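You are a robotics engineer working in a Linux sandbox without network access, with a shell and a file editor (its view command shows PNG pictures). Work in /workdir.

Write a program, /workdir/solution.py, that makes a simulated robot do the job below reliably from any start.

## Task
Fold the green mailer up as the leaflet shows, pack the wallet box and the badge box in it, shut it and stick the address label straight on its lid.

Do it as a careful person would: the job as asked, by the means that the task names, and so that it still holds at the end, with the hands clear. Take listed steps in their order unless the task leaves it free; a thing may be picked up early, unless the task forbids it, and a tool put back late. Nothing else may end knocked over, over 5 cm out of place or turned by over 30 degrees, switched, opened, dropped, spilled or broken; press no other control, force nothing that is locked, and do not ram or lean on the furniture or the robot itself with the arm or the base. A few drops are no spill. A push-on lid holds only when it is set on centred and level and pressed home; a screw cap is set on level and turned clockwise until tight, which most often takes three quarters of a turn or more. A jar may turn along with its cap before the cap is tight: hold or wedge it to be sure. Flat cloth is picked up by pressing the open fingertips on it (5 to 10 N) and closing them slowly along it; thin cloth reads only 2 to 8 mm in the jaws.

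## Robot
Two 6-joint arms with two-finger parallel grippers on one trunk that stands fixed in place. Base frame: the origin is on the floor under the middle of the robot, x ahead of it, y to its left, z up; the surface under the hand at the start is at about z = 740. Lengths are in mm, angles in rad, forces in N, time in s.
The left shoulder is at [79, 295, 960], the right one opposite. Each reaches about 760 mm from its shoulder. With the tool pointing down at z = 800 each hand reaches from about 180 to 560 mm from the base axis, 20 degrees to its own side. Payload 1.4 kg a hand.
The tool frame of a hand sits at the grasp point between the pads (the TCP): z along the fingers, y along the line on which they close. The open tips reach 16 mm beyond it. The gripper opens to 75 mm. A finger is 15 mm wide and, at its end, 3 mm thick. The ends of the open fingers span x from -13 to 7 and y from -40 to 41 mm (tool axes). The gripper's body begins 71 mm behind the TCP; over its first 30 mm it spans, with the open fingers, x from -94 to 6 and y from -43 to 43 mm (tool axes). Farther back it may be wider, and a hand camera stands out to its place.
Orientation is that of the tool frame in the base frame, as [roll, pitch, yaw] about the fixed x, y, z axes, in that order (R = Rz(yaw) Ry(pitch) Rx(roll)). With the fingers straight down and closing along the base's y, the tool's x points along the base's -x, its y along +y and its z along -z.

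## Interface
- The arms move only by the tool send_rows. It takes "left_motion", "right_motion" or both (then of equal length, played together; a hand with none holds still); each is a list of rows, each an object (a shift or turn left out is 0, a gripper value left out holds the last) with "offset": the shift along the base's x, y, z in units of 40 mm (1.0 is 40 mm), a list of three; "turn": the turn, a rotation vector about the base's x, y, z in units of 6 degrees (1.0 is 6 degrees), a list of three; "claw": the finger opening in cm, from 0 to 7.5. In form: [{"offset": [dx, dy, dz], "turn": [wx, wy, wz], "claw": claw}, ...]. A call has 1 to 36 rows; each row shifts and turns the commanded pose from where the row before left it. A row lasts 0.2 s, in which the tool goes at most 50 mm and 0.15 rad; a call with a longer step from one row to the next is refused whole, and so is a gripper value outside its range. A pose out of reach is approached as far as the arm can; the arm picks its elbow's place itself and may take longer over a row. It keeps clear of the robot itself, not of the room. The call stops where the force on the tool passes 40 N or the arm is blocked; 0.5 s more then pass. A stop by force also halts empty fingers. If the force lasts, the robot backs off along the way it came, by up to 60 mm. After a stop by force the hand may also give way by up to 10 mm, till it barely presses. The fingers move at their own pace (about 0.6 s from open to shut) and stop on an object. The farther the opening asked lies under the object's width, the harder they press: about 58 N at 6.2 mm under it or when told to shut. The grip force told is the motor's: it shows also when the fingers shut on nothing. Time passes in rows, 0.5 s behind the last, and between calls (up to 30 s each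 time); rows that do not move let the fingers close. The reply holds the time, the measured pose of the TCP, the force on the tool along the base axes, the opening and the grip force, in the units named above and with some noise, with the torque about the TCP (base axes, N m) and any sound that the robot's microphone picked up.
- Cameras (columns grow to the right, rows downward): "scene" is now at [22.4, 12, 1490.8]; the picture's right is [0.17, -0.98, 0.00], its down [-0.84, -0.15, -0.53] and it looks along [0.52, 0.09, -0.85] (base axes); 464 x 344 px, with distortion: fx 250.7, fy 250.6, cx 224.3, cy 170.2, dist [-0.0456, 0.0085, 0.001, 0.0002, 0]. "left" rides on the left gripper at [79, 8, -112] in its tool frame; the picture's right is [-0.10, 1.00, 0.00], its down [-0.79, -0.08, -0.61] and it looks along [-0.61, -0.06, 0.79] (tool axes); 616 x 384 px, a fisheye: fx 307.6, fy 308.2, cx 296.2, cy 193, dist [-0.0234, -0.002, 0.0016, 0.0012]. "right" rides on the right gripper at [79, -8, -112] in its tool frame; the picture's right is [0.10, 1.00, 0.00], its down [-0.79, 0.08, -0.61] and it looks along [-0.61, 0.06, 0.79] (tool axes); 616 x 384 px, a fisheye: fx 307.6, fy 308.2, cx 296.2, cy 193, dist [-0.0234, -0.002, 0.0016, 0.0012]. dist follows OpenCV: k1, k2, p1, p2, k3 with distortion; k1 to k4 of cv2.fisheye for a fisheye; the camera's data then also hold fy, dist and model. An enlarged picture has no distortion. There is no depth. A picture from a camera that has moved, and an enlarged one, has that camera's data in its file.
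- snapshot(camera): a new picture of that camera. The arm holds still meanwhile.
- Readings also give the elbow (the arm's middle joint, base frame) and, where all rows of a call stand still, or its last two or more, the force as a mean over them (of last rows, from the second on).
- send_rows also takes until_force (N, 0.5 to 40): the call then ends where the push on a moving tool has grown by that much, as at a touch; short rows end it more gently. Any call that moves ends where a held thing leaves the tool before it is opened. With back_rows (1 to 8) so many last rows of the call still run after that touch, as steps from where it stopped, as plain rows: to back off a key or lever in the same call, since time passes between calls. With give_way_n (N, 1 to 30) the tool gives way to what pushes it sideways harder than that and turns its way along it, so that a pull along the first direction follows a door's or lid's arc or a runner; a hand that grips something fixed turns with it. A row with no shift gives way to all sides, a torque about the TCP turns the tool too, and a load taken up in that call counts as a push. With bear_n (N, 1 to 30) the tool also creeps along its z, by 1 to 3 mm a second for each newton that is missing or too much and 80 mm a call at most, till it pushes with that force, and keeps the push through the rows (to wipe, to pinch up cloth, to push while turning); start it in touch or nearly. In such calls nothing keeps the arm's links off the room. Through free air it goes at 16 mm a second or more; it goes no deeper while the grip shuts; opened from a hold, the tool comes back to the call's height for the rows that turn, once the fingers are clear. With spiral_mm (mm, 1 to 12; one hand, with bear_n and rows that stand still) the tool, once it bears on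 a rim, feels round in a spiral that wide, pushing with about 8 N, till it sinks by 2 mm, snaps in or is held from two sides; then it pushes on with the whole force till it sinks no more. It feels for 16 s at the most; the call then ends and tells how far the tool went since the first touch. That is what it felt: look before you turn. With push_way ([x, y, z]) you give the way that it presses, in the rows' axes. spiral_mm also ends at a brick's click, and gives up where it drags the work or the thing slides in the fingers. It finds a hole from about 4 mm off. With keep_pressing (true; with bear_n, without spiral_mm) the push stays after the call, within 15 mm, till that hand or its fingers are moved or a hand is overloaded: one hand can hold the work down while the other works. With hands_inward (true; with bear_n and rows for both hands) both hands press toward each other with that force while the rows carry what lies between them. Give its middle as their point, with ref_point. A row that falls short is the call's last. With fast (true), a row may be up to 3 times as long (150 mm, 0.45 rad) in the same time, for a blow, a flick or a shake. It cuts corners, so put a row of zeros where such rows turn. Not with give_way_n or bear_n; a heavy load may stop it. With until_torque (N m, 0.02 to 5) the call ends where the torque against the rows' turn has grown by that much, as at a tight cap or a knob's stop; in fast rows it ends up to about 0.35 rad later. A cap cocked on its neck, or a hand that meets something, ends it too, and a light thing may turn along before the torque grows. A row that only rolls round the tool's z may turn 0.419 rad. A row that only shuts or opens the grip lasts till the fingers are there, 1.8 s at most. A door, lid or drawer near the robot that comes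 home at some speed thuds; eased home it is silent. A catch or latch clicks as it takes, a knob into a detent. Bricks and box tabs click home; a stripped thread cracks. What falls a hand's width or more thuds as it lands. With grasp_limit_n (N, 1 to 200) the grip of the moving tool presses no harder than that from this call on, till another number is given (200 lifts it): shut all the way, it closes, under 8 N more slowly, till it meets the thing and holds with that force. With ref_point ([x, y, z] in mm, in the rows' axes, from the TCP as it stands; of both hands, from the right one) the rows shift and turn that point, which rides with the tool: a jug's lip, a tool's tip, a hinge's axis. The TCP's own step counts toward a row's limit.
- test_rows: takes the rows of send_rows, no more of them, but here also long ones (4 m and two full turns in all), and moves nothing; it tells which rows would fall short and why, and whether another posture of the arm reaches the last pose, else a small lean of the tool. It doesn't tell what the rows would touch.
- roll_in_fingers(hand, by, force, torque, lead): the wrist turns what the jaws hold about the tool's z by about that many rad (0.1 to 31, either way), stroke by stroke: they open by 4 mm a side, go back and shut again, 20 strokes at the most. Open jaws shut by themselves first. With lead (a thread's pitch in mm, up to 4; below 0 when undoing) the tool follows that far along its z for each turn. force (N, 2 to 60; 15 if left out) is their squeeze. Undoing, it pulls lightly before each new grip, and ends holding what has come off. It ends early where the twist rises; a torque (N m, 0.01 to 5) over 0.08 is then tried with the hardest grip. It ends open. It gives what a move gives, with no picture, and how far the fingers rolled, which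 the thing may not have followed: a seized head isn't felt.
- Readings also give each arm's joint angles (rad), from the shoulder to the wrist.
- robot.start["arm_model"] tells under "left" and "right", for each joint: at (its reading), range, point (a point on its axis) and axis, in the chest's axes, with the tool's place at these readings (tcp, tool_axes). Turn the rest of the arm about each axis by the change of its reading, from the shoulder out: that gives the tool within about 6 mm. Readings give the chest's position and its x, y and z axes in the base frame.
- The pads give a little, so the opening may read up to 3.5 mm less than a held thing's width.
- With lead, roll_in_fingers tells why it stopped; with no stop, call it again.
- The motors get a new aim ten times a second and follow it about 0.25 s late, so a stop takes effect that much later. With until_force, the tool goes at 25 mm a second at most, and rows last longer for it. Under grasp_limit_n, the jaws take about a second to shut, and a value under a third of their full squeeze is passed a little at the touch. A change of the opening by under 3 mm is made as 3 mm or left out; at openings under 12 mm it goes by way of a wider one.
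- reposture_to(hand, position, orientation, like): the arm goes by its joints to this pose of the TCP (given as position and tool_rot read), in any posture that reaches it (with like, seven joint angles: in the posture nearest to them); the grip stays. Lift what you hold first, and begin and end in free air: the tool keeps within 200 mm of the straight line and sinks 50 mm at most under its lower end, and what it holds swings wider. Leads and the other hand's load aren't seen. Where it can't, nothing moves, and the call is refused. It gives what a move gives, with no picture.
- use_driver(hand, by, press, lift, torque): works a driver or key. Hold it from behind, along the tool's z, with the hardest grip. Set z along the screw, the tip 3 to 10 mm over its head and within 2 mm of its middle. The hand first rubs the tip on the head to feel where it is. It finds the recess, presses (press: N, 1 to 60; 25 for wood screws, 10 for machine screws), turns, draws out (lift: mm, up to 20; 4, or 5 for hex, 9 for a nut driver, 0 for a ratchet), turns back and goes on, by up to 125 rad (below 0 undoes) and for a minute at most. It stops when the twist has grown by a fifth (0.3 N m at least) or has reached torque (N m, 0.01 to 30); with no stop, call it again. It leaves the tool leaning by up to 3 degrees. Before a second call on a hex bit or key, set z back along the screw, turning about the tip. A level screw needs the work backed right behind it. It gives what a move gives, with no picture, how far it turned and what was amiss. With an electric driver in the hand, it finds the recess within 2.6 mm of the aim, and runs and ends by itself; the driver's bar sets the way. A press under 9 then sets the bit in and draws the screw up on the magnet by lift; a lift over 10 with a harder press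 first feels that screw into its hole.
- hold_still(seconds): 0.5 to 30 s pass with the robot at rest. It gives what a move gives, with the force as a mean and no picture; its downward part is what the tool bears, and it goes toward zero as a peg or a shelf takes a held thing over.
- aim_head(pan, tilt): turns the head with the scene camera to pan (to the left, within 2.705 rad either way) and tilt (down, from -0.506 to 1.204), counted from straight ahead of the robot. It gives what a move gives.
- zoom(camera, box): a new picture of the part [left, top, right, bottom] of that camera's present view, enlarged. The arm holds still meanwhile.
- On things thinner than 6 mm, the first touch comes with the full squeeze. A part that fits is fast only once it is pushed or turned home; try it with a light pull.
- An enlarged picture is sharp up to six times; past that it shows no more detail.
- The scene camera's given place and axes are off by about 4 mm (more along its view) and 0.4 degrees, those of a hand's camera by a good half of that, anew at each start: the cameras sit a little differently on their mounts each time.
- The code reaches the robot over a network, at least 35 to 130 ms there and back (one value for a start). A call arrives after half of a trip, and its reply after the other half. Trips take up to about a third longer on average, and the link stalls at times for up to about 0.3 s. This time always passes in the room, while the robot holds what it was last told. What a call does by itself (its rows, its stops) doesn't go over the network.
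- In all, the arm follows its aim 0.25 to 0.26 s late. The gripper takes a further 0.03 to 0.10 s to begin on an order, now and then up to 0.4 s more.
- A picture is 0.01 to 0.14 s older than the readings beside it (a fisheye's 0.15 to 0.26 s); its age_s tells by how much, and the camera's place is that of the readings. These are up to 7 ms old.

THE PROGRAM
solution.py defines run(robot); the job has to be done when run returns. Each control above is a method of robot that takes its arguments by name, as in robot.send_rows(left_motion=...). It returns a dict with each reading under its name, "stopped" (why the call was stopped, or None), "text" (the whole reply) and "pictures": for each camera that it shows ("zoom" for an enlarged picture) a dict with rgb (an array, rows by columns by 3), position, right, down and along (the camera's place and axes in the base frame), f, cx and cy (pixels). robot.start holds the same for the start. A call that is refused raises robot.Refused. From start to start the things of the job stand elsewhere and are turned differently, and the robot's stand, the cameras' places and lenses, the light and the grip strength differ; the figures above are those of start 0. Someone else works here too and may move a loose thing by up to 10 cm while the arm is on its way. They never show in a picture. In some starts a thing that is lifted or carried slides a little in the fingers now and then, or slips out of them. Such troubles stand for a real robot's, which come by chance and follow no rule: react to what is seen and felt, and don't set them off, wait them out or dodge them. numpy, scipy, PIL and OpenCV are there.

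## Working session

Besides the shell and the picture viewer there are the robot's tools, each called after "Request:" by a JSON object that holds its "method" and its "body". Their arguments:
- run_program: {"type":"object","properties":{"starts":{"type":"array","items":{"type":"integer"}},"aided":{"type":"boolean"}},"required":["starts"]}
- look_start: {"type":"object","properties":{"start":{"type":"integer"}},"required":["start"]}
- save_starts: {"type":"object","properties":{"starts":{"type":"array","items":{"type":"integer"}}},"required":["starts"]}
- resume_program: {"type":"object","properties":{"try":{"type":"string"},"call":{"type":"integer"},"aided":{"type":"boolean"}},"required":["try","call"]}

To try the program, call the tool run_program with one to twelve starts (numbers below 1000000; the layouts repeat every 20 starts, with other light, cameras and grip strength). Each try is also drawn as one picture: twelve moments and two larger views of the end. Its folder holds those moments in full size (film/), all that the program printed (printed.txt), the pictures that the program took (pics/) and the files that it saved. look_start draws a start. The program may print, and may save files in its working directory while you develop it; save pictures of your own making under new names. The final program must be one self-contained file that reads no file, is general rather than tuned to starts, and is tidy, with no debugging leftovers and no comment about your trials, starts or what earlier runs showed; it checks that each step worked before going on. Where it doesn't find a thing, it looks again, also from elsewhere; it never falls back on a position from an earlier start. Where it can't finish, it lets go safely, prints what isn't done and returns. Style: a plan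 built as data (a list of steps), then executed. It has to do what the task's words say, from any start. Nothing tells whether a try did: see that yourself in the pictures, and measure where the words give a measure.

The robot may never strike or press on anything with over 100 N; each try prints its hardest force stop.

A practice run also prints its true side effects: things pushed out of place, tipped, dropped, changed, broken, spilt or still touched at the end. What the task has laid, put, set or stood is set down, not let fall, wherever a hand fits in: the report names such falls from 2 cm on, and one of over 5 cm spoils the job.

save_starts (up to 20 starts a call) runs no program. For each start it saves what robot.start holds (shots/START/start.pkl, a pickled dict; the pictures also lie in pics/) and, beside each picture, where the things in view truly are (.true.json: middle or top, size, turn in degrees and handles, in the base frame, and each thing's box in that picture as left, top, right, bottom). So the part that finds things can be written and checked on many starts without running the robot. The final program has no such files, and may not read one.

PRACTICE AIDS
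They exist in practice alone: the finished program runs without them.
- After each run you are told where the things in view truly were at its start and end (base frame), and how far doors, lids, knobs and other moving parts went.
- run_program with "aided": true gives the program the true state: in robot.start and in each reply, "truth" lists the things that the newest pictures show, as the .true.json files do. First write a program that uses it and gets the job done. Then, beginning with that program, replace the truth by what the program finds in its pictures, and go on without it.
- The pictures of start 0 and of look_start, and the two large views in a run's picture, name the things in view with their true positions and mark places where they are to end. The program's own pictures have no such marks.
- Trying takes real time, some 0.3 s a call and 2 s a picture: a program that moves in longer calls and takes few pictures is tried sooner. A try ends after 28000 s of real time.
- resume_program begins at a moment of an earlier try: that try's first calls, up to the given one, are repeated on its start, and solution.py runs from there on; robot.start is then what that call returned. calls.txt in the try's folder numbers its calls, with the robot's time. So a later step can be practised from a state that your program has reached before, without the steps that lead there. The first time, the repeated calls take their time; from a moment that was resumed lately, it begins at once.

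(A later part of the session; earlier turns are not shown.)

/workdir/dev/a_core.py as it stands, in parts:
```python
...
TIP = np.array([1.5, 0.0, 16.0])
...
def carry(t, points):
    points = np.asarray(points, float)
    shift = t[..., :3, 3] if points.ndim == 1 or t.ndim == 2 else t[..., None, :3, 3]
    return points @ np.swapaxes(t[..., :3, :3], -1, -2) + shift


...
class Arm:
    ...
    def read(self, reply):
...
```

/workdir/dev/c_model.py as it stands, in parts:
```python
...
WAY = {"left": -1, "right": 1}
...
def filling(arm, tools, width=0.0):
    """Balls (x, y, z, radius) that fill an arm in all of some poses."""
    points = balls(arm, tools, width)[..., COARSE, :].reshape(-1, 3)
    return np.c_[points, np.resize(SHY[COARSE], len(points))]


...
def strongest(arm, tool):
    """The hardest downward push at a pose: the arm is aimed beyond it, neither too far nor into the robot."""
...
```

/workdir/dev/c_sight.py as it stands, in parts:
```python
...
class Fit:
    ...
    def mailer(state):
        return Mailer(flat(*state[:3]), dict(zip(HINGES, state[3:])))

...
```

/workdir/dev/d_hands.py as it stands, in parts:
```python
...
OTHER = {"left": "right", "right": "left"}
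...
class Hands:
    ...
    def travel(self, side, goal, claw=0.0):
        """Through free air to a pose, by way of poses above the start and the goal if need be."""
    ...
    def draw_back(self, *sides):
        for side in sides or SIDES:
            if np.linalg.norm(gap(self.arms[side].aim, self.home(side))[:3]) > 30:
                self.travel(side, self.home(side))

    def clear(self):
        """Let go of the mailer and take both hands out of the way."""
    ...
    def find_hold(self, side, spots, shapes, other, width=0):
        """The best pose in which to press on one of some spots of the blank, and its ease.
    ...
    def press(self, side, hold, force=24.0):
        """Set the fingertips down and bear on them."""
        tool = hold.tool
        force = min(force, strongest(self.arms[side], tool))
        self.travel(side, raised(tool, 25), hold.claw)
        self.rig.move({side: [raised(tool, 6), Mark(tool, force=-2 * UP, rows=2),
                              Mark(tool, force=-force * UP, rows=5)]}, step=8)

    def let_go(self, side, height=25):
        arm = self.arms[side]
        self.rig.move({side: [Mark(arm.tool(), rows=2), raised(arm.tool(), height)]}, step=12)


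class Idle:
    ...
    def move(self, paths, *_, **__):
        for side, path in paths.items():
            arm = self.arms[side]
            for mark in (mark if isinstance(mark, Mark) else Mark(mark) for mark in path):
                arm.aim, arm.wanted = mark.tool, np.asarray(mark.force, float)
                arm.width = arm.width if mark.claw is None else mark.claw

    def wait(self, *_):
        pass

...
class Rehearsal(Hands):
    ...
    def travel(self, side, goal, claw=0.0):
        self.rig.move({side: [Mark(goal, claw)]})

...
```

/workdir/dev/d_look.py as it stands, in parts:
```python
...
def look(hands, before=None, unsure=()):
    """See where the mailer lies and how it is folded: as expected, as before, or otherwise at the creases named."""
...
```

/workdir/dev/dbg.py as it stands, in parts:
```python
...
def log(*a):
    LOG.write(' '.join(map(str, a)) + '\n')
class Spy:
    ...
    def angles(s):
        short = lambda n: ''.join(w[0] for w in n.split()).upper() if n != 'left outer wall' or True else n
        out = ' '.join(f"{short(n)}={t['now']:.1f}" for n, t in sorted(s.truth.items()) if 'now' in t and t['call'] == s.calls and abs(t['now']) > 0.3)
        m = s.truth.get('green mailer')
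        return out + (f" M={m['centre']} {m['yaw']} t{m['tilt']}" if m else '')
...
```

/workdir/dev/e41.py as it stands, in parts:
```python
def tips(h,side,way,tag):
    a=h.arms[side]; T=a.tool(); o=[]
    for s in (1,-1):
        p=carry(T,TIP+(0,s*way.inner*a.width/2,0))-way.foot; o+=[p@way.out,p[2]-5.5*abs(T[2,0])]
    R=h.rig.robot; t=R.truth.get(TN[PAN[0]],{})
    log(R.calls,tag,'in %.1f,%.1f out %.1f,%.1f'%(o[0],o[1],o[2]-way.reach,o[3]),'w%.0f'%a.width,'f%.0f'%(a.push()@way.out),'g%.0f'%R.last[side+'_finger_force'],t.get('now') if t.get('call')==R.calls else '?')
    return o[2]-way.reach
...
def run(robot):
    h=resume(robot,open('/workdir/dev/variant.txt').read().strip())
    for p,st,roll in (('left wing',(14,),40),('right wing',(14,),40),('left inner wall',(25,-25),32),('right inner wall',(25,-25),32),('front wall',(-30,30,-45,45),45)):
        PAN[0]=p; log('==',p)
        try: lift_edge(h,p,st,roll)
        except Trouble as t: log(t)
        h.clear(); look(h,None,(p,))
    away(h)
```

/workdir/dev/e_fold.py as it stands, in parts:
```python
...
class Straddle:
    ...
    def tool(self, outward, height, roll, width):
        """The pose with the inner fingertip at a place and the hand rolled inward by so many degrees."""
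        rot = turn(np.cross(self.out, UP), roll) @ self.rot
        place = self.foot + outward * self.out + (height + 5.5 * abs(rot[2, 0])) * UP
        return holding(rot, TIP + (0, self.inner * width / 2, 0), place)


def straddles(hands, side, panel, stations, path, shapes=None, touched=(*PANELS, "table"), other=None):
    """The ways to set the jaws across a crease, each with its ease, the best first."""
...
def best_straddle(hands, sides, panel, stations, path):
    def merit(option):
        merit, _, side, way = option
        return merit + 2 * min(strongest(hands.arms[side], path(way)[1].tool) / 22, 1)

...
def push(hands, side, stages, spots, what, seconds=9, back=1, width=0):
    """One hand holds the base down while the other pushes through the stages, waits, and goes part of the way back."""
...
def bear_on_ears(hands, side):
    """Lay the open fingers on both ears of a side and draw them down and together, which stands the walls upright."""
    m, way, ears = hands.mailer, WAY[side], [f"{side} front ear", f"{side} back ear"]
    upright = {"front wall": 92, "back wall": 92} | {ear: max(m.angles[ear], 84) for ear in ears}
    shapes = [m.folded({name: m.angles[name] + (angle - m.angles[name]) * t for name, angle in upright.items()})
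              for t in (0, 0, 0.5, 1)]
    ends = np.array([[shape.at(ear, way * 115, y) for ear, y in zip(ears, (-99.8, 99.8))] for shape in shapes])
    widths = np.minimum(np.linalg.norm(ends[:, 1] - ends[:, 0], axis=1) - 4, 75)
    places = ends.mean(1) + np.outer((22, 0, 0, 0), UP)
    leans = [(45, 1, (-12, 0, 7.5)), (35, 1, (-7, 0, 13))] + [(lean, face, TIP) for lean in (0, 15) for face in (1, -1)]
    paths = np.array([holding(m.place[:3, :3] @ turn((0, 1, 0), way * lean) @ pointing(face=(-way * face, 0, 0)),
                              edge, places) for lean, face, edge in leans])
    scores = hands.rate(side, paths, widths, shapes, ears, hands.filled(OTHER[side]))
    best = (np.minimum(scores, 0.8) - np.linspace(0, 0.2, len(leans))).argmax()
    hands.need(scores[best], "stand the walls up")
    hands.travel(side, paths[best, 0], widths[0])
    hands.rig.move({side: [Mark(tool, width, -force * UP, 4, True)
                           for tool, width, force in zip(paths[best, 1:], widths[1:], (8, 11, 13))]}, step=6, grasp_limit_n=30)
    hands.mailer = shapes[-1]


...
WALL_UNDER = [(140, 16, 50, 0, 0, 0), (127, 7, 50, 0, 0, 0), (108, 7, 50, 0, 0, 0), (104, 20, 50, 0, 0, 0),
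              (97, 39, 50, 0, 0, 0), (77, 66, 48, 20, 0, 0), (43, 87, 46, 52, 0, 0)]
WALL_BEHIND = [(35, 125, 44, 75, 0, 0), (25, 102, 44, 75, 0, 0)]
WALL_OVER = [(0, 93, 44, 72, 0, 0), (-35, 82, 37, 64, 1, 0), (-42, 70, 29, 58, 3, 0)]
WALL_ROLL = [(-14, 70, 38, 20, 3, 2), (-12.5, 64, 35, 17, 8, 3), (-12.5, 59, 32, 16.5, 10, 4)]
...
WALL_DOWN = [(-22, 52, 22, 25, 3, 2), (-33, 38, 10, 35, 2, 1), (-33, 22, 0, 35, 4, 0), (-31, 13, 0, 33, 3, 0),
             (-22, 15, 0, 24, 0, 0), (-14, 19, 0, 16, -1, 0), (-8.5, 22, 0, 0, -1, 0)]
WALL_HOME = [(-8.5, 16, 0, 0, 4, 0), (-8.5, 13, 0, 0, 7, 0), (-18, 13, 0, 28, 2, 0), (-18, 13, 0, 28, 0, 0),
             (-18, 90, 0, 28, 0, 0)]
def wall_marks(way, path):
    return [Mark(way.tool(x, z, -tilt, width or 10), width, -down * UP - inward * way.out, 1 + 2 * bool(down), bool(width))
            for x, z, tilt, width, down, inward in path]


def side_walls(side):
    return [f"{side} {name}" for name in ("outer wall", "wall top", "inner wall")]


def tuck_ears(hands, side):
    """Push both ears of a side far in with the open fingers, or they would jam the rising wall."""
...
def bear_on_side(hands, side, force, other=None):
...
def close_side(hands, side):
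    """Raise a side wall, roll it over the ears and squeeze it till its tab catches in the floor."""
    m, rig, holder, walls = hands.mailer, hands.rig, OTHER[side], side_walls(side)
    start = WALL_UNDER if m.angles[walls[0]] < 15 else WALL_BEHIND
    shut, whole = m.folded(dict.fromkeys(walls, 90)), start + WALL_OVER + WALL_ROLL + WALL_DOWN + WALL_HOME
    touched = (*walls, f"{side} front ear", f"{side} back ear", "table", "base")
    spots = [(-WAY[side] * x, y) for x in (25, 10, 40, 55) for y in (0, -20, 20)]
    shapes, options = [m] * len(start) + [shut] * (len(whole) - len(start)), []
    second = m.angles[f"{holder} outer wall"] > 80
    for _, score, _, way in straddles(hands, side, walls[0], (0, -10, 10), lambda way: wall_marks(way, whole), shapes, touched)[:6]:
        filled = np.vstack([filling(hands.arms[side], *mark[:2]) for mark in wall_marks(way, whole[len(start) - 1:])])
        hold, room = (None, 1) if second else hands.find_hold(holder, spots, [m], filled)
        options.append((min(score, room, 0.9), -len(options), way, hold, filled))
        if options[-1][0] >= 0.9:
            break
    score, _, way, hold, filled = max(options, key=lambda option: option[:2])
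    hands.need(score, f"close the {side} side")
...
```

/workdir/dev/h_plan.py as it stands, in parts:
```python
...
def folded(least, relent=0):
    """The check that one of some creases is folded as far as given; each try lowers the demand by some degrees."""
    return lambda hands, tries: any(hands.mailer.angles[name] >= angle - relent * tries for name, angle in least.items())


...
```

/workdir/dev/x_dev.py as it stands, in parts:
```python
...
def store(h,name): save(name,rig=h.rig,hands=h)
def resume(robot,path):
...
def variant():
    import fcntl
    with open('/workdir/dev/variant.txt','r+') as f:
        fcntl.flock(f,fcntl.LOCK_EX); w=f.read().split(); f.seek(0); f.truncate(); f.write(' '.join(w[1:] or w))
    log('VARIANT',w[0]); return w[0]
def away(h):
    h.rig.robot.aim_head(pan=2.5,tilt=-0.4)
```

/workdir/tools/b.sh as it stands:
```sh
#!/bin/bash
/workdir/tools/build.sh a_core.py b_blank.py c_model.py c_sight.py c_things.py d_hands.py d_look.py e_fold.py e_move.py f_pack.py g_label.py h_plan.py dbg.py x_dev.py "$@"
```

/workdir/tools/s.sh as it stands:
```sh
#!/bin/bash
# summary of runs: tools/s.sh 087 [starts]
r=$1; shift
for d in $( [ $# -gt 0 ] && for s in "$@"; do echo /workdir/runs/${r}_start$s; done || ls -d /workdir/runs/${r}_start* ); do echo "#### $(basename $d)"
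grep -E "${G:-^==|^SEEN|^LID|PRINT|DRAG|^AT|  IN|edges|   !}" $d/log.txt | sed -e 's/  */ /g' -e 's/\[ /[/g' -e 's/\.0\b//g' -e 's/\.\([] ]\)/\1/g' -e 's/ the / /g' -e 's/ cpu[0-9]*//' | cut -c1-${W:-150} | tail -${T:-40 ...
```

Request:
{"method": "run_program", "body": {"starts": [5,8,10], "aided": true}}

```text
start 5: the program ran to its end; ended at 1235 s after 331 calls; force stops 0; side effects: none; picture: runs/091_start5/film.png
truly, at the start (base frame, mm): green mailer middle [334.0, 62.0, 741.0], turned -57.0 degrees; wallet box middle [323.0, 293.0, 749.0], turned 141.0 degrees; green mailer inside top [338.0, 64.0, 743.0], turned -57.0 degrees; badge box middle [627.0, 306.0, 748.0], turned -71.0 degrees; address label middle [329.0, -351.0, 815.0], turned -79.0 degrees; green mailer left back ear middle [346.0, 191.0, 741.0], turned to 0.0 degrees (shut 90.0, open 0.0); green mailer left lid wing middle [420.0, 227.0, 741.0], turned to 0.0 degrees (shut 90.0, open 0.0); green mailer left outer wall middle [274.0, 158.0, 741.0], turned to -0.0 degrees (shut 90.0, open 0.0); green mailer left wall top middle [256.0, 185.0, 741.0], turned to -0.0 degrees (shut 90.0, open 0.0); green mailer back wall middle [403.0, 106.0, 741.0], turned to -0.0 degrees (shut 90.0, open 0.0); green mailer left inner wall middle [239.0, 212.0, 741.0], turned to -0.0 degrees (shut 90.0, open 0.0); green mailer right front ear middle [322.0, -67.0, 741.0], turned to -0.0 degrees (shut 90.0, open 0.0); green mailer front wall middle [266.0, 19.0, 741.0], turned to 0.0 degrees (shut 90.0, open 0.0); green mailer lid middle [470.0, 149.0, 741.0], turned to -0.0 degrees (shut 90.0, open 0.0); green mailer right outer wall middle [395.0, -33.0, 741.0], turned to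 -0.0 degrees (shut 90.0, open 0.0); green mailer left front ear middle [212.0, 106.0, 741.0], turned to -0.0 degrees (shut 90.0, open 0.0)
truly, at the end (base frame, mm): green mailer middle [369.0, -7.0, 741.0], turned -90.0 degrees; wallet box middle [321.0, 396.0, 749.0], turned 142.0 degrees; green mailer inside top [373.0, -7.0, 743.0], turned -90.0 degrees; badge box middle [501.0, 394.0, 748.0], turned -72.0 degrees; address label middle [329.0, -351.0, 815.0], turned -79.0 degrees; label feeder middle [369.0, -343.0, 777.0], turned -79.0 degrees; green mailer right inner wall middle [369.0, -184.0, 743.0], turned to 0.3 degrees (shut 90.0, open 0.0); green mailer right wall top middle [369.0, -152.0, 742.0], turned to 0.1 degrees (shut 90.0, open 0.0); green mailer left wall top middle [370.0, 114.0, 791.0], turned to 31.2 degrees (shut 90.0, open 0.0); green mailer right lid wing middle [440.0, -100.0, 849.0], turned to 0.0 degrees (shut 90.0, open 0.0); hanger bar middle [425.0, -746.0, 746.0], turned 180.0 degrees; green mailer right outer wall middle [369.0, -120.0, 742.0], turned to 0.8 degrees (shut 90.0, open 0.0); green mailer right front ear middle [336.0, -92.0, 772.0], turned to 75.6 degrees (shut 90.0, open 0.0); green mailer left inner wall middle [370.0, 88.0, 805.0], turned to 75.5 degrees (shut 90.0, open 0.0); green mailer left lid wing middle [443.0, 87.0, 848.0], turned to -6.7 degrees (shut 90.0, open 0.0); green mailer left outer wall middle [370.0, 95.0, 765.0], turned to 51.1 degrees (shut 90.0, open 0.0)
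truly, parts that move: green mailer left back ear turns from 90 (shut) to 0 (open) degrees: 0 at the start, -5.4 to 127.5 on the way, 82.5 at the end; green mailer left lid wing turns from 90 (shut) to 0 (open) degrees: 0 at the start, -30.6 to 48.5 on the way, -6.7 at the end; green mailer left outer wall turns from 90 (shut) to 0 (open) degrees: -0 at the start, -0.2 to 94.2 on the way, 51.1 at the end; green mailer left wall top turns from 90 (shut) to 0 (open) degrees: -0 at the start, -0.6 to 58 on the way, 31.2 at the end; green mailer back wall turns from 90 (shut) to 0 (open) degrees: -0 at the start, -0 to 90.3 on the way, 80.2 at the end; green mailer left inner wall turns from 90 (shut) to 0 (open) degrees: -0 at the start, -0.1 to 125.7 on the way, 75.5 at the end; green mailer right front ear turns from 90 (shut) to 0 (open) degrees: -0 at the start, -30.5 to 128.2 on the way, 75.6 at the end; green mailer front wall turns from 90 (shut) to 0 (open) degrees: 0 at the start, 0 to 139.4 on the way, 82.8 at the end
STOPPED 4 tries to close the left side have failed

start 8: the program ran to its end; ended at 671 s after 212 calls; force stops 0; side effects: none; picture: runs/091_start8/film.png
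truly, at the start (base frame, mm): green mailer middle [450.0, 162.0, 741.0], turned -56.0 degrees; wallet box middle [477.0, 414.0, 749.0], turned 73.0 degrees; green mailer inside top [453.0, 164.0, 743.0], turned -56.0 degrees; badge box middle [601.0, 297.0, 751.0], turned 120.0 degrees; address label middle [551.0, -137.0, 815.0], turned -67.0 degrees; green mailer left inner wall middle [350.0, 310.0, 741.0], turned to 0.0 degrees (shut 90.0, open 0.0); green mailer left wall top middle [368.0, 283.0, 741.0], turned to 0.0 degrees (shut 90.0, open 0.0); green mailer left outer wall middle [387.0, 256.0, 741.0], turned to 0.0 degrees (shut 90.0, open 0.0); green mailer front wall middle [383.0, 117.0, 742.0], turned to -0.0 degrees (shut 90.0, open 0.0); green mailer right front ear middle [441.0, 33.0, 742.0], turned to -0.0 degrees (shut 90.0, open 0.0); green mailer left front ear middle [326.0, 203.0, 741.0], turned to -0.0 degrees (shut 90.0, open 0.0); green mailer left back ear middle [458.0, 292.0, 741.0], turned to 0.0 degrees (shut 90.0, open 0.0); green mailer left lid wing middle [531.0, 330.0, 741.0], turned to 0.0 degrees (shut 90.0, open 0.0); green mailer right outer wall middle [513.0, 69.0, 741.0], turned to -0.0 degrees (shut 90.0, open 0.0); green mailer right wall top middle [531.0, 41.0, 741.0], turned to -0.0 degrees (shut 90.0, open 0.0); green mailer back wall middle [517.0, 208.0, 741.0], turned to -0.0 degrees (shut 90.0, open 0.0)
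truly, at the end (base frame, mm): green mailer middle [390.0, 79.0, 742.0], turned -53.0 degrees; wallet box middle [446.0, 446.0, 749.0], turned 28.0 degrees; green mailer inside top [393.0, 82.0, 743.0], turned -53.0 degrees; badge box middle [335.0, 394.0, 748.0], turned 151.0 degrees; address label middle [552.0, -137.0, 815.0], turned -67.0 degrees; green mailer left inner wall middle [283.0, 221.0, 742.0], turned to -0.0 degrees (shut 90.0, open 0.0); green mailer left wall top middle [302.0, 196.0, 742.0], turned to 0.1 degrees (shut 90.0, open 0.0); green mailer left back ear middle [392.0, 209.0, 742.0], turned to 1.2 degrees (shut 90.0, open 0.0); green mailer left lid wing middle [463.0, 249.0, 750.0], turned to 24.4 degrees (shut 90.0, open 0.0); hanger bar middle [475.0, -646.0, 746.0], turned 180.0 degrees; green mailer left outer wall middle [322.0, 170.0, 742.0], turned to 0.0 degrees (shut 90.0, open 0.0); green mailer left front ear middle [265.0, 113.0, 746.0], turned to 0.2 degrees (shut 90.0, open 0.0); green mailer lid middle [518.0, 176.0, 742.0], turned to -0.0 degrees (shut 90.0, open 0.0); green mailer back wall middle [455.0, 128.0, 742.0], turned to 0.0 degrees (shut 90.0, open 0.0)
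truly, parts that move: green mailer left inner wall turns from 90 (shut) to 0 (open) degrees: 0 at the start, 0 to 0 on the way, -0 at the end; green mailer left wall top turns from 90 (shut) to 0 (open) degrees: 0 at the start, 0 to 0.2 on the way, 0.1 at the end; green mailer left outer wall turns from 90 (shut) to 0 (open) degrees: 0 at the start, 0 to 0.2 on the way, 0 at the end; green mailer front wall turns from 90 (shut) to 0 (open) degrees: -0 at the start, -0 to 60.9 on the way, 10 at the end; green mailer right front ear turns from 90 (shut) to 0 (open) degrees: -0 at the start, -1.4 to 0.1 on the way, 0.1 at the end; green mailer left front ear turns from 90 (shut) to 0 (open) degrees: -0 at the start, -1 to 0.2 on the way, 0.2 at the end; green mailer left back ear turns from 90 (shut) to 0 (open) degrees: 0 at the start, 0 to 1.3 on the way, 1.2 at the end; green mailer left lid wing turns from 90 (shut) to 0 (open) degrees: 0 at the start, 0 to 48.4 on the way, 24.4 at the end
Trying to stand the back wall up: there is no room to swing the back wall up.
Trying to stand the back wall up: there is no room to swing the back wall up.
Trying to stand the back wall up: there is no room to swing the back wall up.
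Trying to stand the back wall up: there is no room to swing the back wall up.
STOPPED 4 tries to stand the back wall up have failed

start 10: the program ran to its end; ended at 1862 s after 535 calls; force stops 1, the hardest at 40 N; side effects: none; picture: runs/091_start10/film.png
truly, at the start (base frame, mm): green mailer middle [395.0, 98.0, 741.0], turned -80.0 degrees; wallet box middle [462.0, 361.0, 749.0], turned -114.0 degrees; green mailer inside top [399.0, 99.0, 743.0], turned -80.0 degrees; badge box middle [577.0, 192.0, 751.0], turned 124.0 degrees; address label middle [536.0, -343.0, 815.0], turned -79.0 degrees; green mailer right front ear middle [334.0, -16.0, 742.0], turned to -0.0 degrees (shut 90.0, open 0.0); green mailer front wall middle [315.0, 84.0, 742.0], turned to -0.0 degrees (shut 90.0, open 0.0); green mailer right wall top middle [420.0, -45.0, 742.0], turned to -0.0 degrees (shut 90.0, open 0.0); green mailer right outer wall middle [414.0, -13.0, 742.0], turned to -0.0 degrees (shut 90.0, open 0.0); green mailer right inner wall middle [425.0, -77.0, 742.0], turned to -0.0 degrees (shut 90.0, open 0.0); green mailer right back ear middle [491.0, 11.0, 741.0], turned to 0.0 degrees (shut 90.0, open 0.0); green mailer left front ear middle [299.0, 186.0, 741.0], turned to -0.0 degrees (shut 90.0, open 0.0); green mailer back wall middle [475.0, 112.0, 741.0], turned to -0.0 degrees (shut 90.0, open 0.0); green mailer left outer wall middle [375.0, 210.0, 741.0], turned to 0.0 degrees (shut 90.0, open 0.0); green mailer left inner wall middle [364.0, 274.0, 741.0], turned to -0.0 degrees (shut 90.0, open 0.0); green mailer left wall top middle [370.0, 242.0, 741.0], turned to -0.0 degrees (shut 90.0, open 0.0)
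truly, at the end (base frame, mm): green mailer middle [446.0, 23.0, 741.0], turned -90.0 degrees; address label middle [442.0, 8.0, 800.0], turned -91.0 degrees; label feeder middle [575.0, -335.0, 777.0], turned -79.0 degrees; green mailer left wall top middle [447.0, 103.0, 800.0], turned to 93.8 degrees (shut 90.0, open 0.0); green mailer left front ear middle [418.0, 103.0, 770.0], turned to 89.4 degrees (shut 90.0, open 0.0); hanger bar middle [475.0, -746.0, 746.0], turned 180.0 degrees; green mailer left outer wall middle [447.0, 106.0, 771.0], turned to 89.5 degrees (shut 90.0, open 0.0); green mailer left inner wall middle [447.0, 99.0, 771.0], turned to 85.5 degrees (shut 90.0, open 0.0)
truly, parts that move: green mailer right front ear turns from 90 (shut) to 0 (open) degrees: -0 at the start, -22.7 to 140.8 on the way, 89.4 at the end; green mailer front wall turns from 90 (shut) to 0 (open) degrees: -0 at the start, -0 to 139.2 on the way, 89.3 at the end; green mailer right wall top turns from 90 (shut) to 0 (open) degrees: -0 at the start, -0.3 to 94.8 on the way, 94.1 at the end; green mailer right outer wall turns from 90 (shut) to 0 (open) degrees: -0 at the start, -0.9 to 90.4 on the way, 89.6 at the end; green mailer right inner wall turns from 90 (shut) to 0 (open) degrees: -0 at the start, -0.4 to 110.8 on the way, 85.2 at the end; green mailer right back ear turns from 90 (shut) to 0 (open) degrees: 0 at the start, -5.5 to 148.5 on the way, 89.5 at the end; green mailer left front ear turns from 90 (shut) to 0 (open) degrees: -0 at the start, -6.2 to 127.7 on the way, 89.4 at the end; green mailer back wall turns from 90 (shut) to 0 (open) degrees: -0 at the start, -0 to 91.3 on the way, 91.1 at the end
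Trying to smooth the label down: a move was stopped in row 17 (right hand): the force on the tool passed its limit at 40 N (the readings are from afte
DONE
```

```bash
cd /workdir; tools/s.sh 091
```

```text
#### 091_start10
== 0 find things and where hands truly are t0
AT address label [538 -344] -79 [2 -1] -0.1 0
AT wallet box [463 359] 64 [1 -2] -2.2 0
AT badge box [581 191] 124 [4 -1] 0.1 0
edges 244 558 leaflet [768 114] -78
== 38 slide wallet box aside t0
SEEN [397 97] -80 [395, 98, 741] -80 fit 4
AT wallet box [471 392] 64 [2 -2] -2.2 0
AT badge box [581 191] 124 [4 -1] 0.1 0
== 51 slide badge box aside t0
SEEN [397 97] -80 [395, 98, 742] -80 fit 4
AT wallet box [471 392] 64 [2 -2] -2.2 0
AT badge box [330 387] 148 [2 -2] 0.5 0
== 72 crease front wall t0
SEEN FW=27 [397 97] -79 [394, 98, 742] -79 fit 3,3
== 93 crease left wing t0
SEEN LW=23 [396 95] -79 [394, 96, 742] -79 fit 3,3
== 115 stand back wall up t0
 DRAG to [335 -20] -80
SEEN [353 9] -79 [351, 10, 742] -79 fit 3
SEEN BW=81? LW=-0(3) RW=-3? [351 9] -79 [348, 10, 742] -79 fit 4,4
== 140 stand front wall up t0
 DRAG to [420 15] -100
SEEN BW=77? [411 19] -92 [408, 20, 742] -92 fit 4
 DRAG to [420 15] -100
SEEN [417 16] -98 [414, 17, 742] -98 fit 3
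SEEN FW=81? [426 14] -96 [421, 15, 742] -96 fit 4,4
== 179 fold left front ear in t0
SEEN FW=77? LFE=76 [425 13] -95 [421, 14, 741] -96 fit 4,4
== 189 fold left back ear in t0
 DRAG to [350 -30] -90
SEEN [367 -22] -92 [363, -21, 741] -92 fit 4
SEEN BW=70? LBE=77? [367 -22] -92 [363, -21, 741] -92 fit 4,4
== 213 fold right front ear in t0
 DRAG to [440 50] -90
SEEN [428 34] -92 [425, 35, 741] -92 fit 5
SEEN RFE=74? [428 35] -92 [425, 35, 741] -92 fit 6,6
== 235 fold right back ear in t0
SEEN BW=66? RBE=77? [428 34] -92 [425, 35, 741] -92 fit 5,5
== 245 crease left inner wall t0
SEEN LIW=16 [431 30] -91 [428, 31, 741] -91 fit 5,5
== 265 close left side t0
SEEN FW=83? BW=88? LFE=91 LBE=79(89) LOW=91 LWT=104(78) LIW=78(102) [433 30] -90 [429, 31, 741] -90 fit 5,7
== 282 press left side home t0
 ! 284 ['heard: click']
SEEN FW=87? LBE=79(89) LWT=116(93) LIW=70(86) [432 30] -90 [428, 32, 741] -90 fit 5,5
== 287 crease right inner wall t0
SEEN LWT=116(93) LIW=70(86) [428 36] -88 [425, 37, 742] -88 fit 5,5
== 307 crease right inner wall t0
SEEN LBE=79(89) LWT=116(93) LIW=70(86) RIW=14(18) [426 43] -87 [423, 44, 742] -87 fit 5,5
== 327 close right side t0
SEEN LFE=82(89) LBE=79(89) LWT=117(94) LIW=70(85) RFE=79? RBE=81? ROW=91? RWT=95? RIW=94? [426 42] -86 [423, 43, 741] -86 fit 5,5
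== 344 press right side home t0
 ! 346 ['heard: click']
SEEN LWT=117(94) LIW=70(85) RWT=114? RIW=75? [426 33] -86 [422, 34, 742] -86 fit 4,4
== 349 pack wallet box t0
SEEN LWT=117(94) LIW=70(85) [422 32] -87 [419, 33, 741] -87 fit 5
 IN wallet box [4.5 8.8 12 ] 1 0 [743, 761]
== 360 pack badge box t0
SEEN LWT=117(94) LIW=70(85) [422 32] -87 [419, 33, 741] -87 fit 6
 IN badge box [2.4 6.9 29 ] 0 0 [761, 778]
== 369 fold flap t0
SEEN F=91? LWT=117(94) LIW=70(85) LW=-0 [427 30] -86 [424, 31, 741] -86 fit 9,13
== 391 fold left wing t0
SEEN LWT=117(94) LIW=70(85) LW=89 [427 30] -86 [423, 31, 741] -86 fit 10,10
== 409 fold right wing t0
SEEN L=-1? LWT=117(94) LIW=70(85) RW=91? [427 30] -87 [423, 32, 741] -87 fit 11,11
== 429 lower lid t0
SEEN BW=94? L=90? LWT=117(94) LIW=69(85) [427 32] -86 [423, 32, 741] -86 fit 1,14
LID L=90(70) F=90(103) LWT=117(94) LIW=69(85) [427 32] -86 [423, 32, 741] -86 fit 11
== 477 lay label on lid t1610
SEEN LWT=117(94) LIW=69(85) [434 32] -87 [431, 33, 741] -87 fit 1
 IN address label [14.8 -4.8 61 ] -1 2 [798, 803]
== 501 smooth label down t0
 ! 512 ['stopped in row 17 (right hand): force on tool passed its limit at 40 N (the readings are from after stop); commanded pose is now measured one
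PRINT Trying to smooth label down: a move was stopped in row 17 (right hand): force on tool passed its limit at 40 N (the readings are from after stop
SEEN LWT=117(94) LIW=69(85) [441 28] -88 [438, 30, 741] -88 fit 1
 IN address label [14.9 -4.5 60 ] -1 2 [798, 802]
== 519 smooth label down t0
SEEN LWT=117(94) LIW=69(86) [450 22] -90 [446, 23, 741] -90 fit 1
 IN address label [15 -4 60] -1 2 [798, 802]
PRINT DONE
#### 091_start5
== 0 find things and where hands truly are t0
AT address label [326 -354] -80 [-4 -3] -0.7 0
AT wallet box [320 289] 141 [-3 -4] -0.1 0
AT badge box [624 301] 110 [-2 -5] 1.1 0
edges 200 546 leaflet [736 -2] -87
== 38 slide wallet box aside t0
SEEN LBE=-3(0) [332 60] -58 [334, 62, 741] -57 fit 3
AT wallet box [320 392] 142 [-2 -4] -0.5 0
AT badge box [624 301] 110 [-2 -5] 1.1 0
== 51 slide badge box aside t0
SEEN [332 60] -58 [334, 62, 741] -57 fit 3
AT wallet box [320 392] 142 [-2 -4] -0.5 0
AT badge box [500 389] 109 [-2 -5] 1.2 0
== 64 crease front wall t0
SEEN [337 63] -57 [339, 66, 742] -57 fit 3,3
== 83 crease front wall t0
SEEN FW=26? [342 66] -57 [344, 68, 742] -57 fit 3,3
== 101 crease left wing t0
SEEN LW=24 [341 64] -57 [344, 66, 742] -57 fit 3,3
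== 122 stand back wall up t0
 DRAG to [395 -40] -60
SEEN [384 -19] -58 [388, -17, 742] -57 fit 3
SEEN BW=80? LW=-3 [381 -21] -56 [384, -18, 742] -56 fit 3,3
== 147 stand front wall up t0
 DRAG to [420 15] -100
SEEN BW=75? [409 12] -89 [412, 15, 742] -89 fit 5
 DRAG to [465 55] -100
SEEN [459 49] -98 [462, 52, 741] -98 fit 6
SEEN FW=81? RFE=-5? [465 48] -96 [466, 50, 742] -96 fit 7,7
== 185 fold left front ear in t0
SEEN FW=76? LFE=78 [464 47] -96 [465, 49, 741] -96 fit 7,7
== 195 fold left back ear in t0
 DRAG to [350 -30] -90
SEEN BW=73? [372 -12] -89 [374, -10, 741] -88 fit 5
SEEN LBE=77? [372 -12] -89 [374, -10, 741] -88 fit 6,6
== 219 fold right front ear in t0
SEEN RFE=77 [372 -12] -89 [374, -10, 741] -88 fit 4,4
== 230 fold right back ear in t0
SEEN RBE=76? [372 -12] -88 [374, -10, 741] -88 fit 4,4
== 240 crease left inner wall t0
SEEN LIW=15(19) [371 -11] -89 [373, -8, 742] -88 fit 4,4
== 258 close left side t0
SEEN FW=82? BW=78? LFE=70? LBE=85? LOW=50 LWT=66(31) LIW=35(71) [373 -11] -90 [375, -8, 741] -89 fit 9,6
== 275 close left side t0
 ! 279 ['stopped in row 16 (left hand): held thing left tool; commanded pose is now measured one']
SEEN LFE=78? LBE=90? LWT=68(31) LIW=36(75) RFE=63 RBE=68? [368 -12] -91 [370, -10, 741] -90 fit 11,6
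== 296 close left side t0
SEEN LBE=95? LWT=73(31) LIW=30(75) RFE=77 RBE=76? [368 -11] -91 [370, -8, 741] -90 fit 10,6
== 313 close left side t0
SEEN LBE=87? LWT=68(31) LIW=36(76) [367 -9] -90 [369, -7, 741] -90 fit 19,6
PRINT STOPPED 4 tries to close left side have failed
#### 091_start8
== 0 find things and where hands truly are t0
AT address label [554 -134] -67 [3 4] -0.2 0
AT wallet box [479 416] 72 [2 2] -1 0
AT badge box [605 300] 120 [4 4] 0.3 0
edges 256 658 leaflet [784 170] -87
== 35 slide badge box aside t0
SEEN [451 165] -55 [449, 162, 741] -55 fit 3
AT wallet box [449 449] 29 [3 3] 1 0
AT badge box [337 396] 150 [2 2] -0.6 0
== 57 crease front wall t0
SEEN FW=26 [455 167] -55 [453, 165, 742] -55 fit 2,3
== 77 crease left wing t0
SEEN LW=22 [455 166] -55 [453, 164, 742] -55 fit 2,2
== 98 stand back wall up t0
 DRAG to [380 20] -70
SEEN FW=34? LBE=3(0) LWT=-5(0) LIW=-5(0) RFE=8? RBE=3? ROW=23? RWT=5? RW=40? [392 88] -57 [398, 86, 742] -55 fit 25
PRINT Trying to stand back wall up: there is no room to swing back wall up.
SEEN FW=27? L=-2? LW=24 RFE=3? ROW=3? RWT=1? RW=-1? [399 88] -55 [398, 86, 742] -55 fit 3
== 113 stand back wall up t0
 DRAG to [380 20] -70
SEEN FW=32? RFE=7? ROW=6? RWT=24? RIW=11? RW=31? [388 83] -54 [393, 82, 742] -53 fit 16
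 DRAG to [365 40] -80
SEEN FW=17? L=-2 ROW=1? RWT=20? RIW=6? RW=26? [389 83] -54 [391, 81, 742] -53 fit 96,6
PRINT Trying to stand back wall up: there is no room to swing back wall up.
SEEN FW=12? RFE=3? RBE=1? ROW=-4? RWT=15? RIW=1? RW=1? [393 84] -53 [391, 81, 742] -53 fit 3
== 144 crease front wall t0
SEEN FW=33? RWT=11? RIW=-5? [395 86] -54 [393, 83, 742] -54 fit 3,3
== 165 stand back wall up t0
 DRAG to [380 20] -70
SEEN FW=37? LBE=5(1) LWT=-5(0) RFE=6? RBE=5? ROW=16? RW=29? [388 83] -55 [391, 80, 742] -53 fit 17
PRINT Trying to stand back wall up: there is no room to swing back wall up.
SEEN BW=2 L=-2 RFE=0? RBE=0? ROW=3? RWT=3? RW=1? [391 83] -53 [391, 80, 742] -53 fit 3
== 180 stand back wall up t0
 DRAG to [380 20] -70
SEEN FW=44? BW=9(0) LBE=10(1) LOW=12(0) RFE=9? RBE=3? ROW=34? RWT=-5? RW=38? [380 80] -55 [390, 79, 742] -53 fit 29
 DRAG to [380 40] -80
SEEN FW=24? LOW=13(0) ROW=15? RW=30? [384 79] -53 [390, 79, 742] -53 fit 73,9
PRINT Trying to stand back wall up: there is no room to swing back wall up.
SEEN FW=17? LOW=10(0) ROW=8? RW=0? [388 81] -53 [390, 79, 742] -53 fit 3
PRINT STOPPED 4 tries to stand back wall up have failed
```

```bash
cd /workdir && grep -h "^==" runs/091_start10/log.txt | awk '{printf "%s:%s ", $2, $NF}'; echo; for s in 5 8 10; do ls -l --time-style=+%H:%M runs/091_start$s/*.pkl | awk '{n=split($7,a,"/"); printf "%s@%s ", substr(a[n],1,3), $6}'; echo; done; tail -3 runs/091_start10/calls.txt | cut -c1-200; nproc; uptime
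```

```text
0:cpu0 38:cpu7 51:cpu12 72:cpu16 93:cpu25 115:cpu34 140:cpu52 179:cpu82 189:cpu91 213:cpu103 235:cpu118 245:cpu128 265:cpu136 282:cpu218 287:cpu227 307:cpu236 327:cpu243 344:cpu256 349:cpu265 360:cpu269 369:cpu273 391:cpu281 409:cpu291 429:cpu301 477:cpu324 501:cpu333 519:cpu340 
038@07:20 051@07:20 064@07:21 083@07:22 101@07:23 122@07:24 147@07:26 185@07:29 195@07:30 219@07:31 230@07:33 240@07:33 258@07:35 275@07:37 296@07:39 313@07:41 330@07:44 
035@07:20 057@07:21 077@07:22 098@07:23 113@07:25 144@07:30 165@07:31 180@07:33 211@07:36 
038@07:20 051@07:20 072@07:21 093@07:22 115@07:23 140@07:25 179@07:28 189@07:29 213@07:31 235@07:32 245@07:33 265@07:35 282@07:38 287@07:38 307@07:39 327@07:41 344@07:42 349@07:43 360@07:44 369@07:44 391@07:46 409@07:47 429@07:49 477@07:51 501@07:53 519@07:55 535@07:57 
533 1856.6 s send_rows
534 1861.5 s send_rows
535 1861.5 s zoom
2
 07:58:29 up  9:11,  0 users,  load average: 0.40, 0.19, 0.33
```

View /workdir/runs/091_start10/film.png

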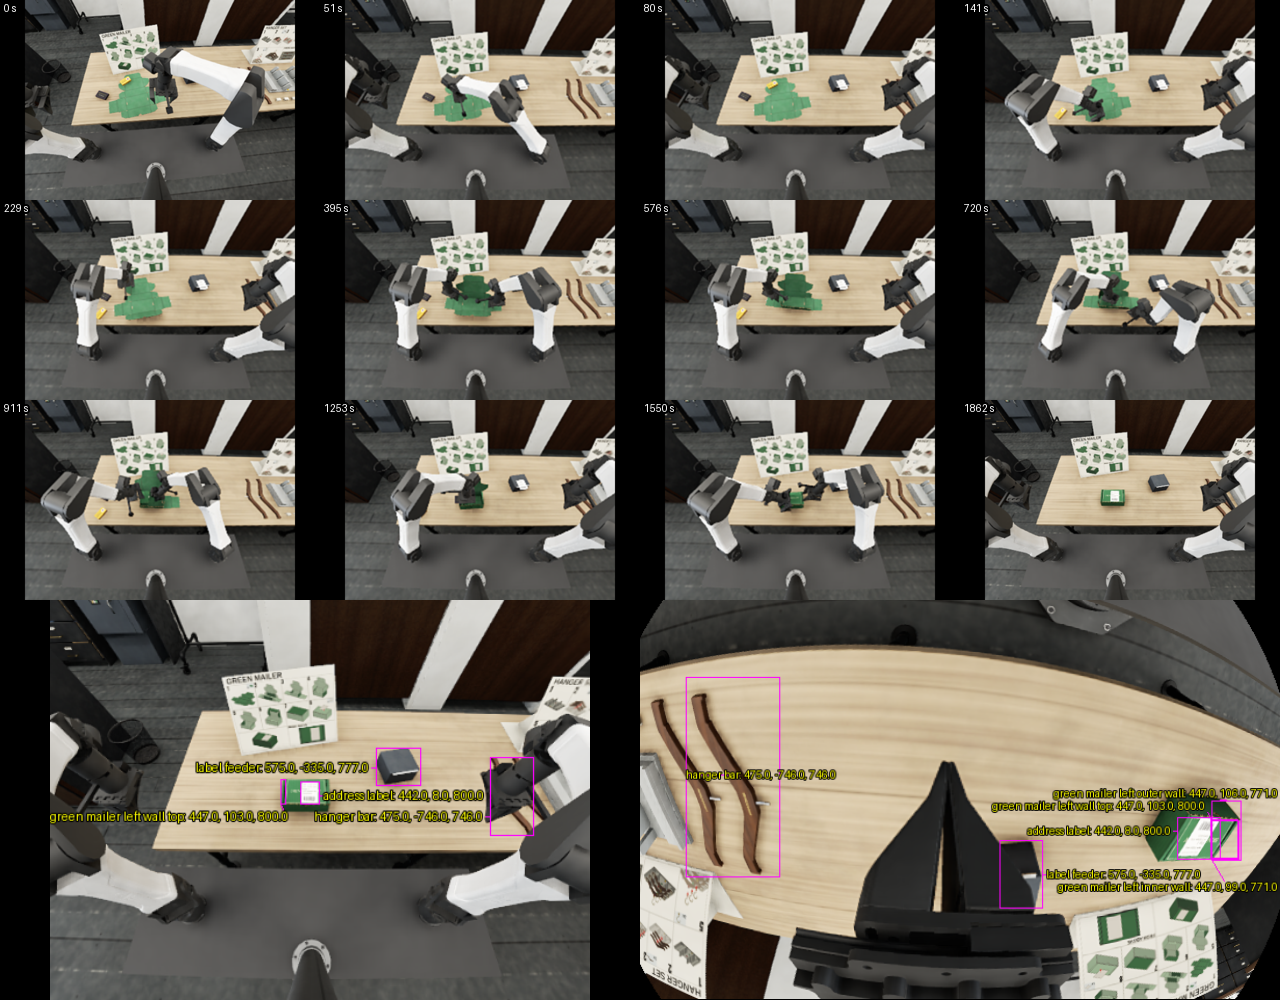

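```bash
cd /workdir && sed -n '/^== 258/,/^== 296/p' runs/091_start5/log.txt | cut -c1-150; sed -n '/^== 265/,/^== 282/p' runs/091_start10/log.txt | cut -c1-150;  sed -n '/^== 327/,/^== 344/p' runs/091_start10/log.txt | cut -c1-150
```

```text
== 258 close the left side t0 cpu146
  need close the left side 0.67
260 press r 43,7,-1 m-3,13,8 f-2,1,-17 w0 M=[373,-8,741]-88 RBE=75 RFE=75
262 close l -74,-10,53 m8,0,4 f1,0,-3 w58 FW=75 LBE=103 LFE=106 LIW=46 LOW=94 LWT=40
  need stand the walls up 0.61
266 bear_ r 75,-4,46 m-7,4,6 f-5,2,-14 w25 LBE=90 LFE=89 LIW=45 LLW=-4 LOW=90 LWT=45 M=[373,-10,741]-88 RBE=79 RFE=80
267 close l -78,-12,49 m0,2,6 f2,0,-6 w17 LBE=88 LIW=103 LLW=-6 LOW=87 RBE=75 RFE=82
269 close l -79,-16,18 m-1,6,5 f0,0,4 w8 FW=91 LBE=89 LIW=123 LOW=90 LWT=56 M=[374,-10,742]-89 RBE=77 RFE=84 ROW=0 t1
271 close l -78,-11,91 m-1,1,0 f0,0,1 w28 LBE=80 LFE=87 LIW=71 LLW=-6 LOW=52 LWT=31 M=[375,-9,743]-89 RBE=78 RFE=85
273 clear r 103,-4,80 m1,0,-1 f1,-1,1 w25 BW=80 FW=82 L=-1 LFE=80 M=[375,-8,741]-89 RBE=75 RFE=75 TF=-0 t0
SEEN FW=82? BW=78? LFE=70? LBE=85? LOW=50 LWT=66(31) LIW=35(71) [373. -11.] -90 [375.0, -8.0, 741.0] -89.0 fit 9,6
== 275 close the left side t0 cpu163
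  need close the left side 0.65
277 press r 29,9,-1 m-4,11,8 f-1,1,-19 w0 LBE=78
   ! 279 ['stopped in row 16 (left hand): the held thing left the tool; the commanded pose is now the measured one']
280 move l -72,-5,50 m6,5,9 f-1,-1,-1 w59 BW=77 FW=80 LBE=95 LFE=84 LIW=81 LLW=-6 LOW=69 LWT=32 M=[375,-9,741]-89
280 move r 31,11,-2 m-6,9,9 f0,1,-16 w0 
280 close l -72,-5,50 m6,5,9 f-1,-1,-1 w59 
281 let_g r 35,3,14 m-4,8,9 f1,0,4 w0 
  need stand the walls up 0.55
283 trave r 80,-4,71 m-8,6,9 f-1,-2,-3 w48 LOW=70
284 bear_ r 77,-2,46 m-9,2,6 f-2,-2,-16 w27 LBE=86 LFE=88 LIW=89 LLW=-6 LOW=65 LWT=29 RBE=79 RFE=79
285 close l -78,-14,48 m0,14,9 f5,3,-12 w33 LBE=96 LIW=119 LOW=78 LWT=0 M=[374,-9,741]-89 RFE=80
287 close l -80,-3,19 m0,3,6 f0,-3,5 w9 FW=91 LBE=89 LFE=89 LIW=123 LOW=90 LWT=55 M=[375,-8,744]-89 RBE=82 RFE=82 ROW=1 t2
289 close l -79,-3,90 m0,3,4 f0,-1,2 w28 LBE=86 LFE=86 LIW=74 LLW=-6 LOW=52 LWT=30 M=[374,-7,742]-89 RBE=81 ROW=0 t0
290 clear l -83,-35,120 m4,3,4 f0,0,1 w43 BW=90 FW=90
292 clear r 112,-7,73 m-5,3,3 f5,-4,0 w41 BW=79 FW=82 LFE=79 M=[370,-10,741]-90 RBE=67 RFE=62 TF=-0
293 trave r 451,-116,215 m-8,6,5 f0,2,7 w0 LIW=74 LLW=-6 LOW=50 LWT=30
SEEN LFE=78? LBE=90? LWT=68(31) LIW=36(75) RFE=63 RBE=68? [368. -12.] -91 [370.0, -10.0, 741.0] -90.0 fit 11,6
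== 296 close the left side t0 cpu181
== 265 close the left side t0 cpu136
  need close the left side 0.87
269 close l -73,-9,57 m6,-1,1 f-1,-2,0 w58 FW=75 LBE=101 LFE=106 LIW=44 LOW=94 LWT=34 RBE=76
  need stand the walls up 0.45
273 bear_ r 77,-1,48 m-9,1,4 f-5,1,-14 w24 LBE=90 LFE=90 LLW=2 LOW=90 LWT=39 M=[428,29,741]-90 RBE=83 RFE=75
274 close l -75,-18,51 m-2,8,6 f2,-1,-7 w17 LBE=89 LFE=89 LIW=41 LWT=95 RFE=76
276 close l -78,-15,19 m-2,5,6 f0,-1,4 w9 FW=85 LIW=110 LOW=89 LWT=70 M=[429,30,744]-90 RBE=86 RFE=78 ROW=1 t2
278 close l -76,-12,93 m-3,2,0 f0,0,0 w28 LIW=102 LLW=2 LWT=76 M=[429,31,741]-90 RBE=87 RFE=79 ROW=0 t0
280 clear r 108,2,82 m-4,-3,-2 f0,0,0 w26 BW=88 FW=85 L=-0 LWT=77 RBE=76 RFE=74
SEEN FW=83? BW=88? LFE=91 LBE=79(89) LOW=91 LWT=104(78) LIW=78(102) [433.  30.] -90 [429.0, 31.0, 741.0] -90.0 fit 5,7
== 282 press the left side home t0 cpu218
== 327 close the right side t0 cpu243
  need close the right side 0.9
  need bear on the left side 1.11
  need push the right ears in 0.58
331 tuck_ r 53,2,26 m4,-1,-4 f-3,1,-2 w50 LBE=89 LFE=89 LIW=85 LLW=2 LOW=90 LWT=93 M=[423,44,742]-86 RBE=148 RFE=140
333 tuck_ r 101,4,55 m-4,-4,-2 f1,0,1 w42 M=[423,44,741]-86 RBE=88 RFE=83 RLW=-1
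335 close r 76,3,55 m-9,-3,3 f-1,1,-4 w58 M=[424,44,741]-86 RBE=90 RFE=90 RIW=47 ROW=90 RWT=37
336 close r 79,-4,57 m-1,4,0 f-5,2,-12 w17 RIW=48 RWT=55
338 close r 82,-2,18 m-3,2,7 f1,-1,4 w9 LLW=2 LWT=94 M=[424,44,743]-86 RBE=89 RFE=89 RIW=110 RWT=69 t1
340 close r 83,3,92 m-4,-3,0 f0,0,1 w28 LOW=89 M=[423,43,742]-86 RIW=104 RLW=-1 ROW=89 RWT=74 t0
342 clear l -92,-13,96 m-2,0,-3 f-1,0,0 w0 BW=88 FW=89 L=-0 M=[423,43,741]-86
SEEN LFE=82(89) LBE=79(89) LWT=117(94) LIW=70(85) RFE=79? RBE=81? ROW=91? RWT=95? RIW=94? [426.  42.] -86 [423.0, 43.0, 741.0] -86.0 fit 5,5
== 344 press the right side home t0 cpu256
```

```bash
cd /workdir && cat > dev/e42.py <<'E'
def close_side(hands, side):
    m, rig, holder, walls = hands.mailer, hands.rig, OTHER[side], side_walls(side)
    start = WALL_UNDER if m.angles[walls[0]] < 15 else WALL_BEHIND
    shut, whole = m.folded(dict.fromkeys(walls, 90)), start + WALL_OVER + WALL_ROLL + WALL_DOWN + WALL_HOME
    touched = (*walls, f"{side} front ear", f"{side} back ear", "table", "base")
    spots = [(-WAY[side] * x, y) for x in (25, 10, 40, 55) for y in (0, -20, 20)]
    shapes, options = [m] * len(start) + [shut] * (len(whole) - len(start)), []
    second = m.angles[f"{holder} outer wall"] > 80
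    for _, score, _, way in straddles(hands, side, walls[0], (0, -10, 10), lambda way: wall_marks(way, whole), shapes, touched)[:6]:
        filled = np.vstack([filling(hands.arms[side], *mark[:2]) for mark in wall_marks(way, whole[len(start) - 1:])])
        hold, room = (None, 1) if second else hands.find_hold(holder, spots, [m], filled)
        options.append((min(score, room, 0.9), -len(options), way, hold, filled))
        if options[-1][0] >= 0.9:
            break
    score, _, way, hold, filled = max(options, key=lambda option: option[:2])
    log('score',score,'lean',np.degrees(np.arccos(-way.rot[2,2])).round(),'strongest',strongest(hands.arms[side],wall_marks(way,WALL_HOME)[0].tool))
    first, *rest = wall_marks(way, start + WALL_OVER)
    hands.draw_back(side)
    if second:
        bear_on_side(hands, holder, 17, filled)
        if start is WALL_UNDER:
            tuck_ears(hands, side)
    else:
        hands.press(holder, hold)
    hands.travel(side, first.tool, first.claw)
    rig.move({side: rest}, step=8, slips=3, grasp_limit_n=25); tell(hands,side,way,'over')
    if not second:
        hands.mailer = m.folded(dict(zip(walls, (90, 40, 45))))
        hands.let_go(holder)
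        bear_on_ears(hands, holder)
    for item in SEQ:
        if isinstance(item,(int,float)): rig.wait(item)
        elif isinstance(item,dict): opts=item
        else: rig.move({side: wall_marks(way, [item])}, **(dict(step=5,slips=3)|opts)); tell(hands,side,way,item)
    hands.mailer = hands.mailer.folded(dict.fromkeys(walls, 90))
def tell(h,side,way,tag):
    a=h.arms[side]; T=a.tool(); p=carry(T,TIP+(0,way.inner*a.width/2,0))-way.foot; R=h.rig.robot; f=a.push()
    log('T',str(tag).replace(' ',''),'in %.0f,%.0f'%(p@way.out,p[2]-5.5*abs(T[2,0])),'w%.0f g%.0f'%(a.width,R.last[side+'_finger_force']),'f%.0f,%.0f'%(-f[2],-f@way.out),
        *[round(t['now']) if t['call']==R.calls else '?' for t in (R.truth[n] for n in side_walls(side))])
def run(robot):
    exec(open('/workdir/dev/variant.txt').read(),globals())
    h=resume(robot,CK)
    try: close_side(h,SIDE)
    except Trouble as t: log(t)
    h.clear(); look(h,None,side_walls(SIDE)); store(h,'end'); away(h)
E
cat > dev/variant.txt <<'E'
CK,SIDE='091_start5/258','left'
SEQ=[{},*WALL_ROLL,4,dict(grasp_limit_n=45),*WALL_DOWN,(-8.5,26,0,0,-1,0),dict(grasp_limit_n=14),(-11,26,0,14,0,0),(-8.5,26,0,0,0,0),(-8.5,26,0,0,1,0),(-8.5,16,0,0,12,0),(-8.5,8,0,0,22,0),3,(-18,10,0,28,2,0),(-18,90,0,28,0,0)]
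E
tools/b.sh e42.py; cat > tools/t.sh <<'E'
d=$(ls -d /workdir/runs/*/ | tail -1); grep -E "^T |^score|^SEEN|^LID|   !|PRINT|^a move" $d/log.txt | cut -c1-130; grep -A20 Traceback $d/printed.txt | tail -5
E
chmod +x tools/t.sh
```

```text
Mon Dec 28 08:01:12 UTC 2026
```

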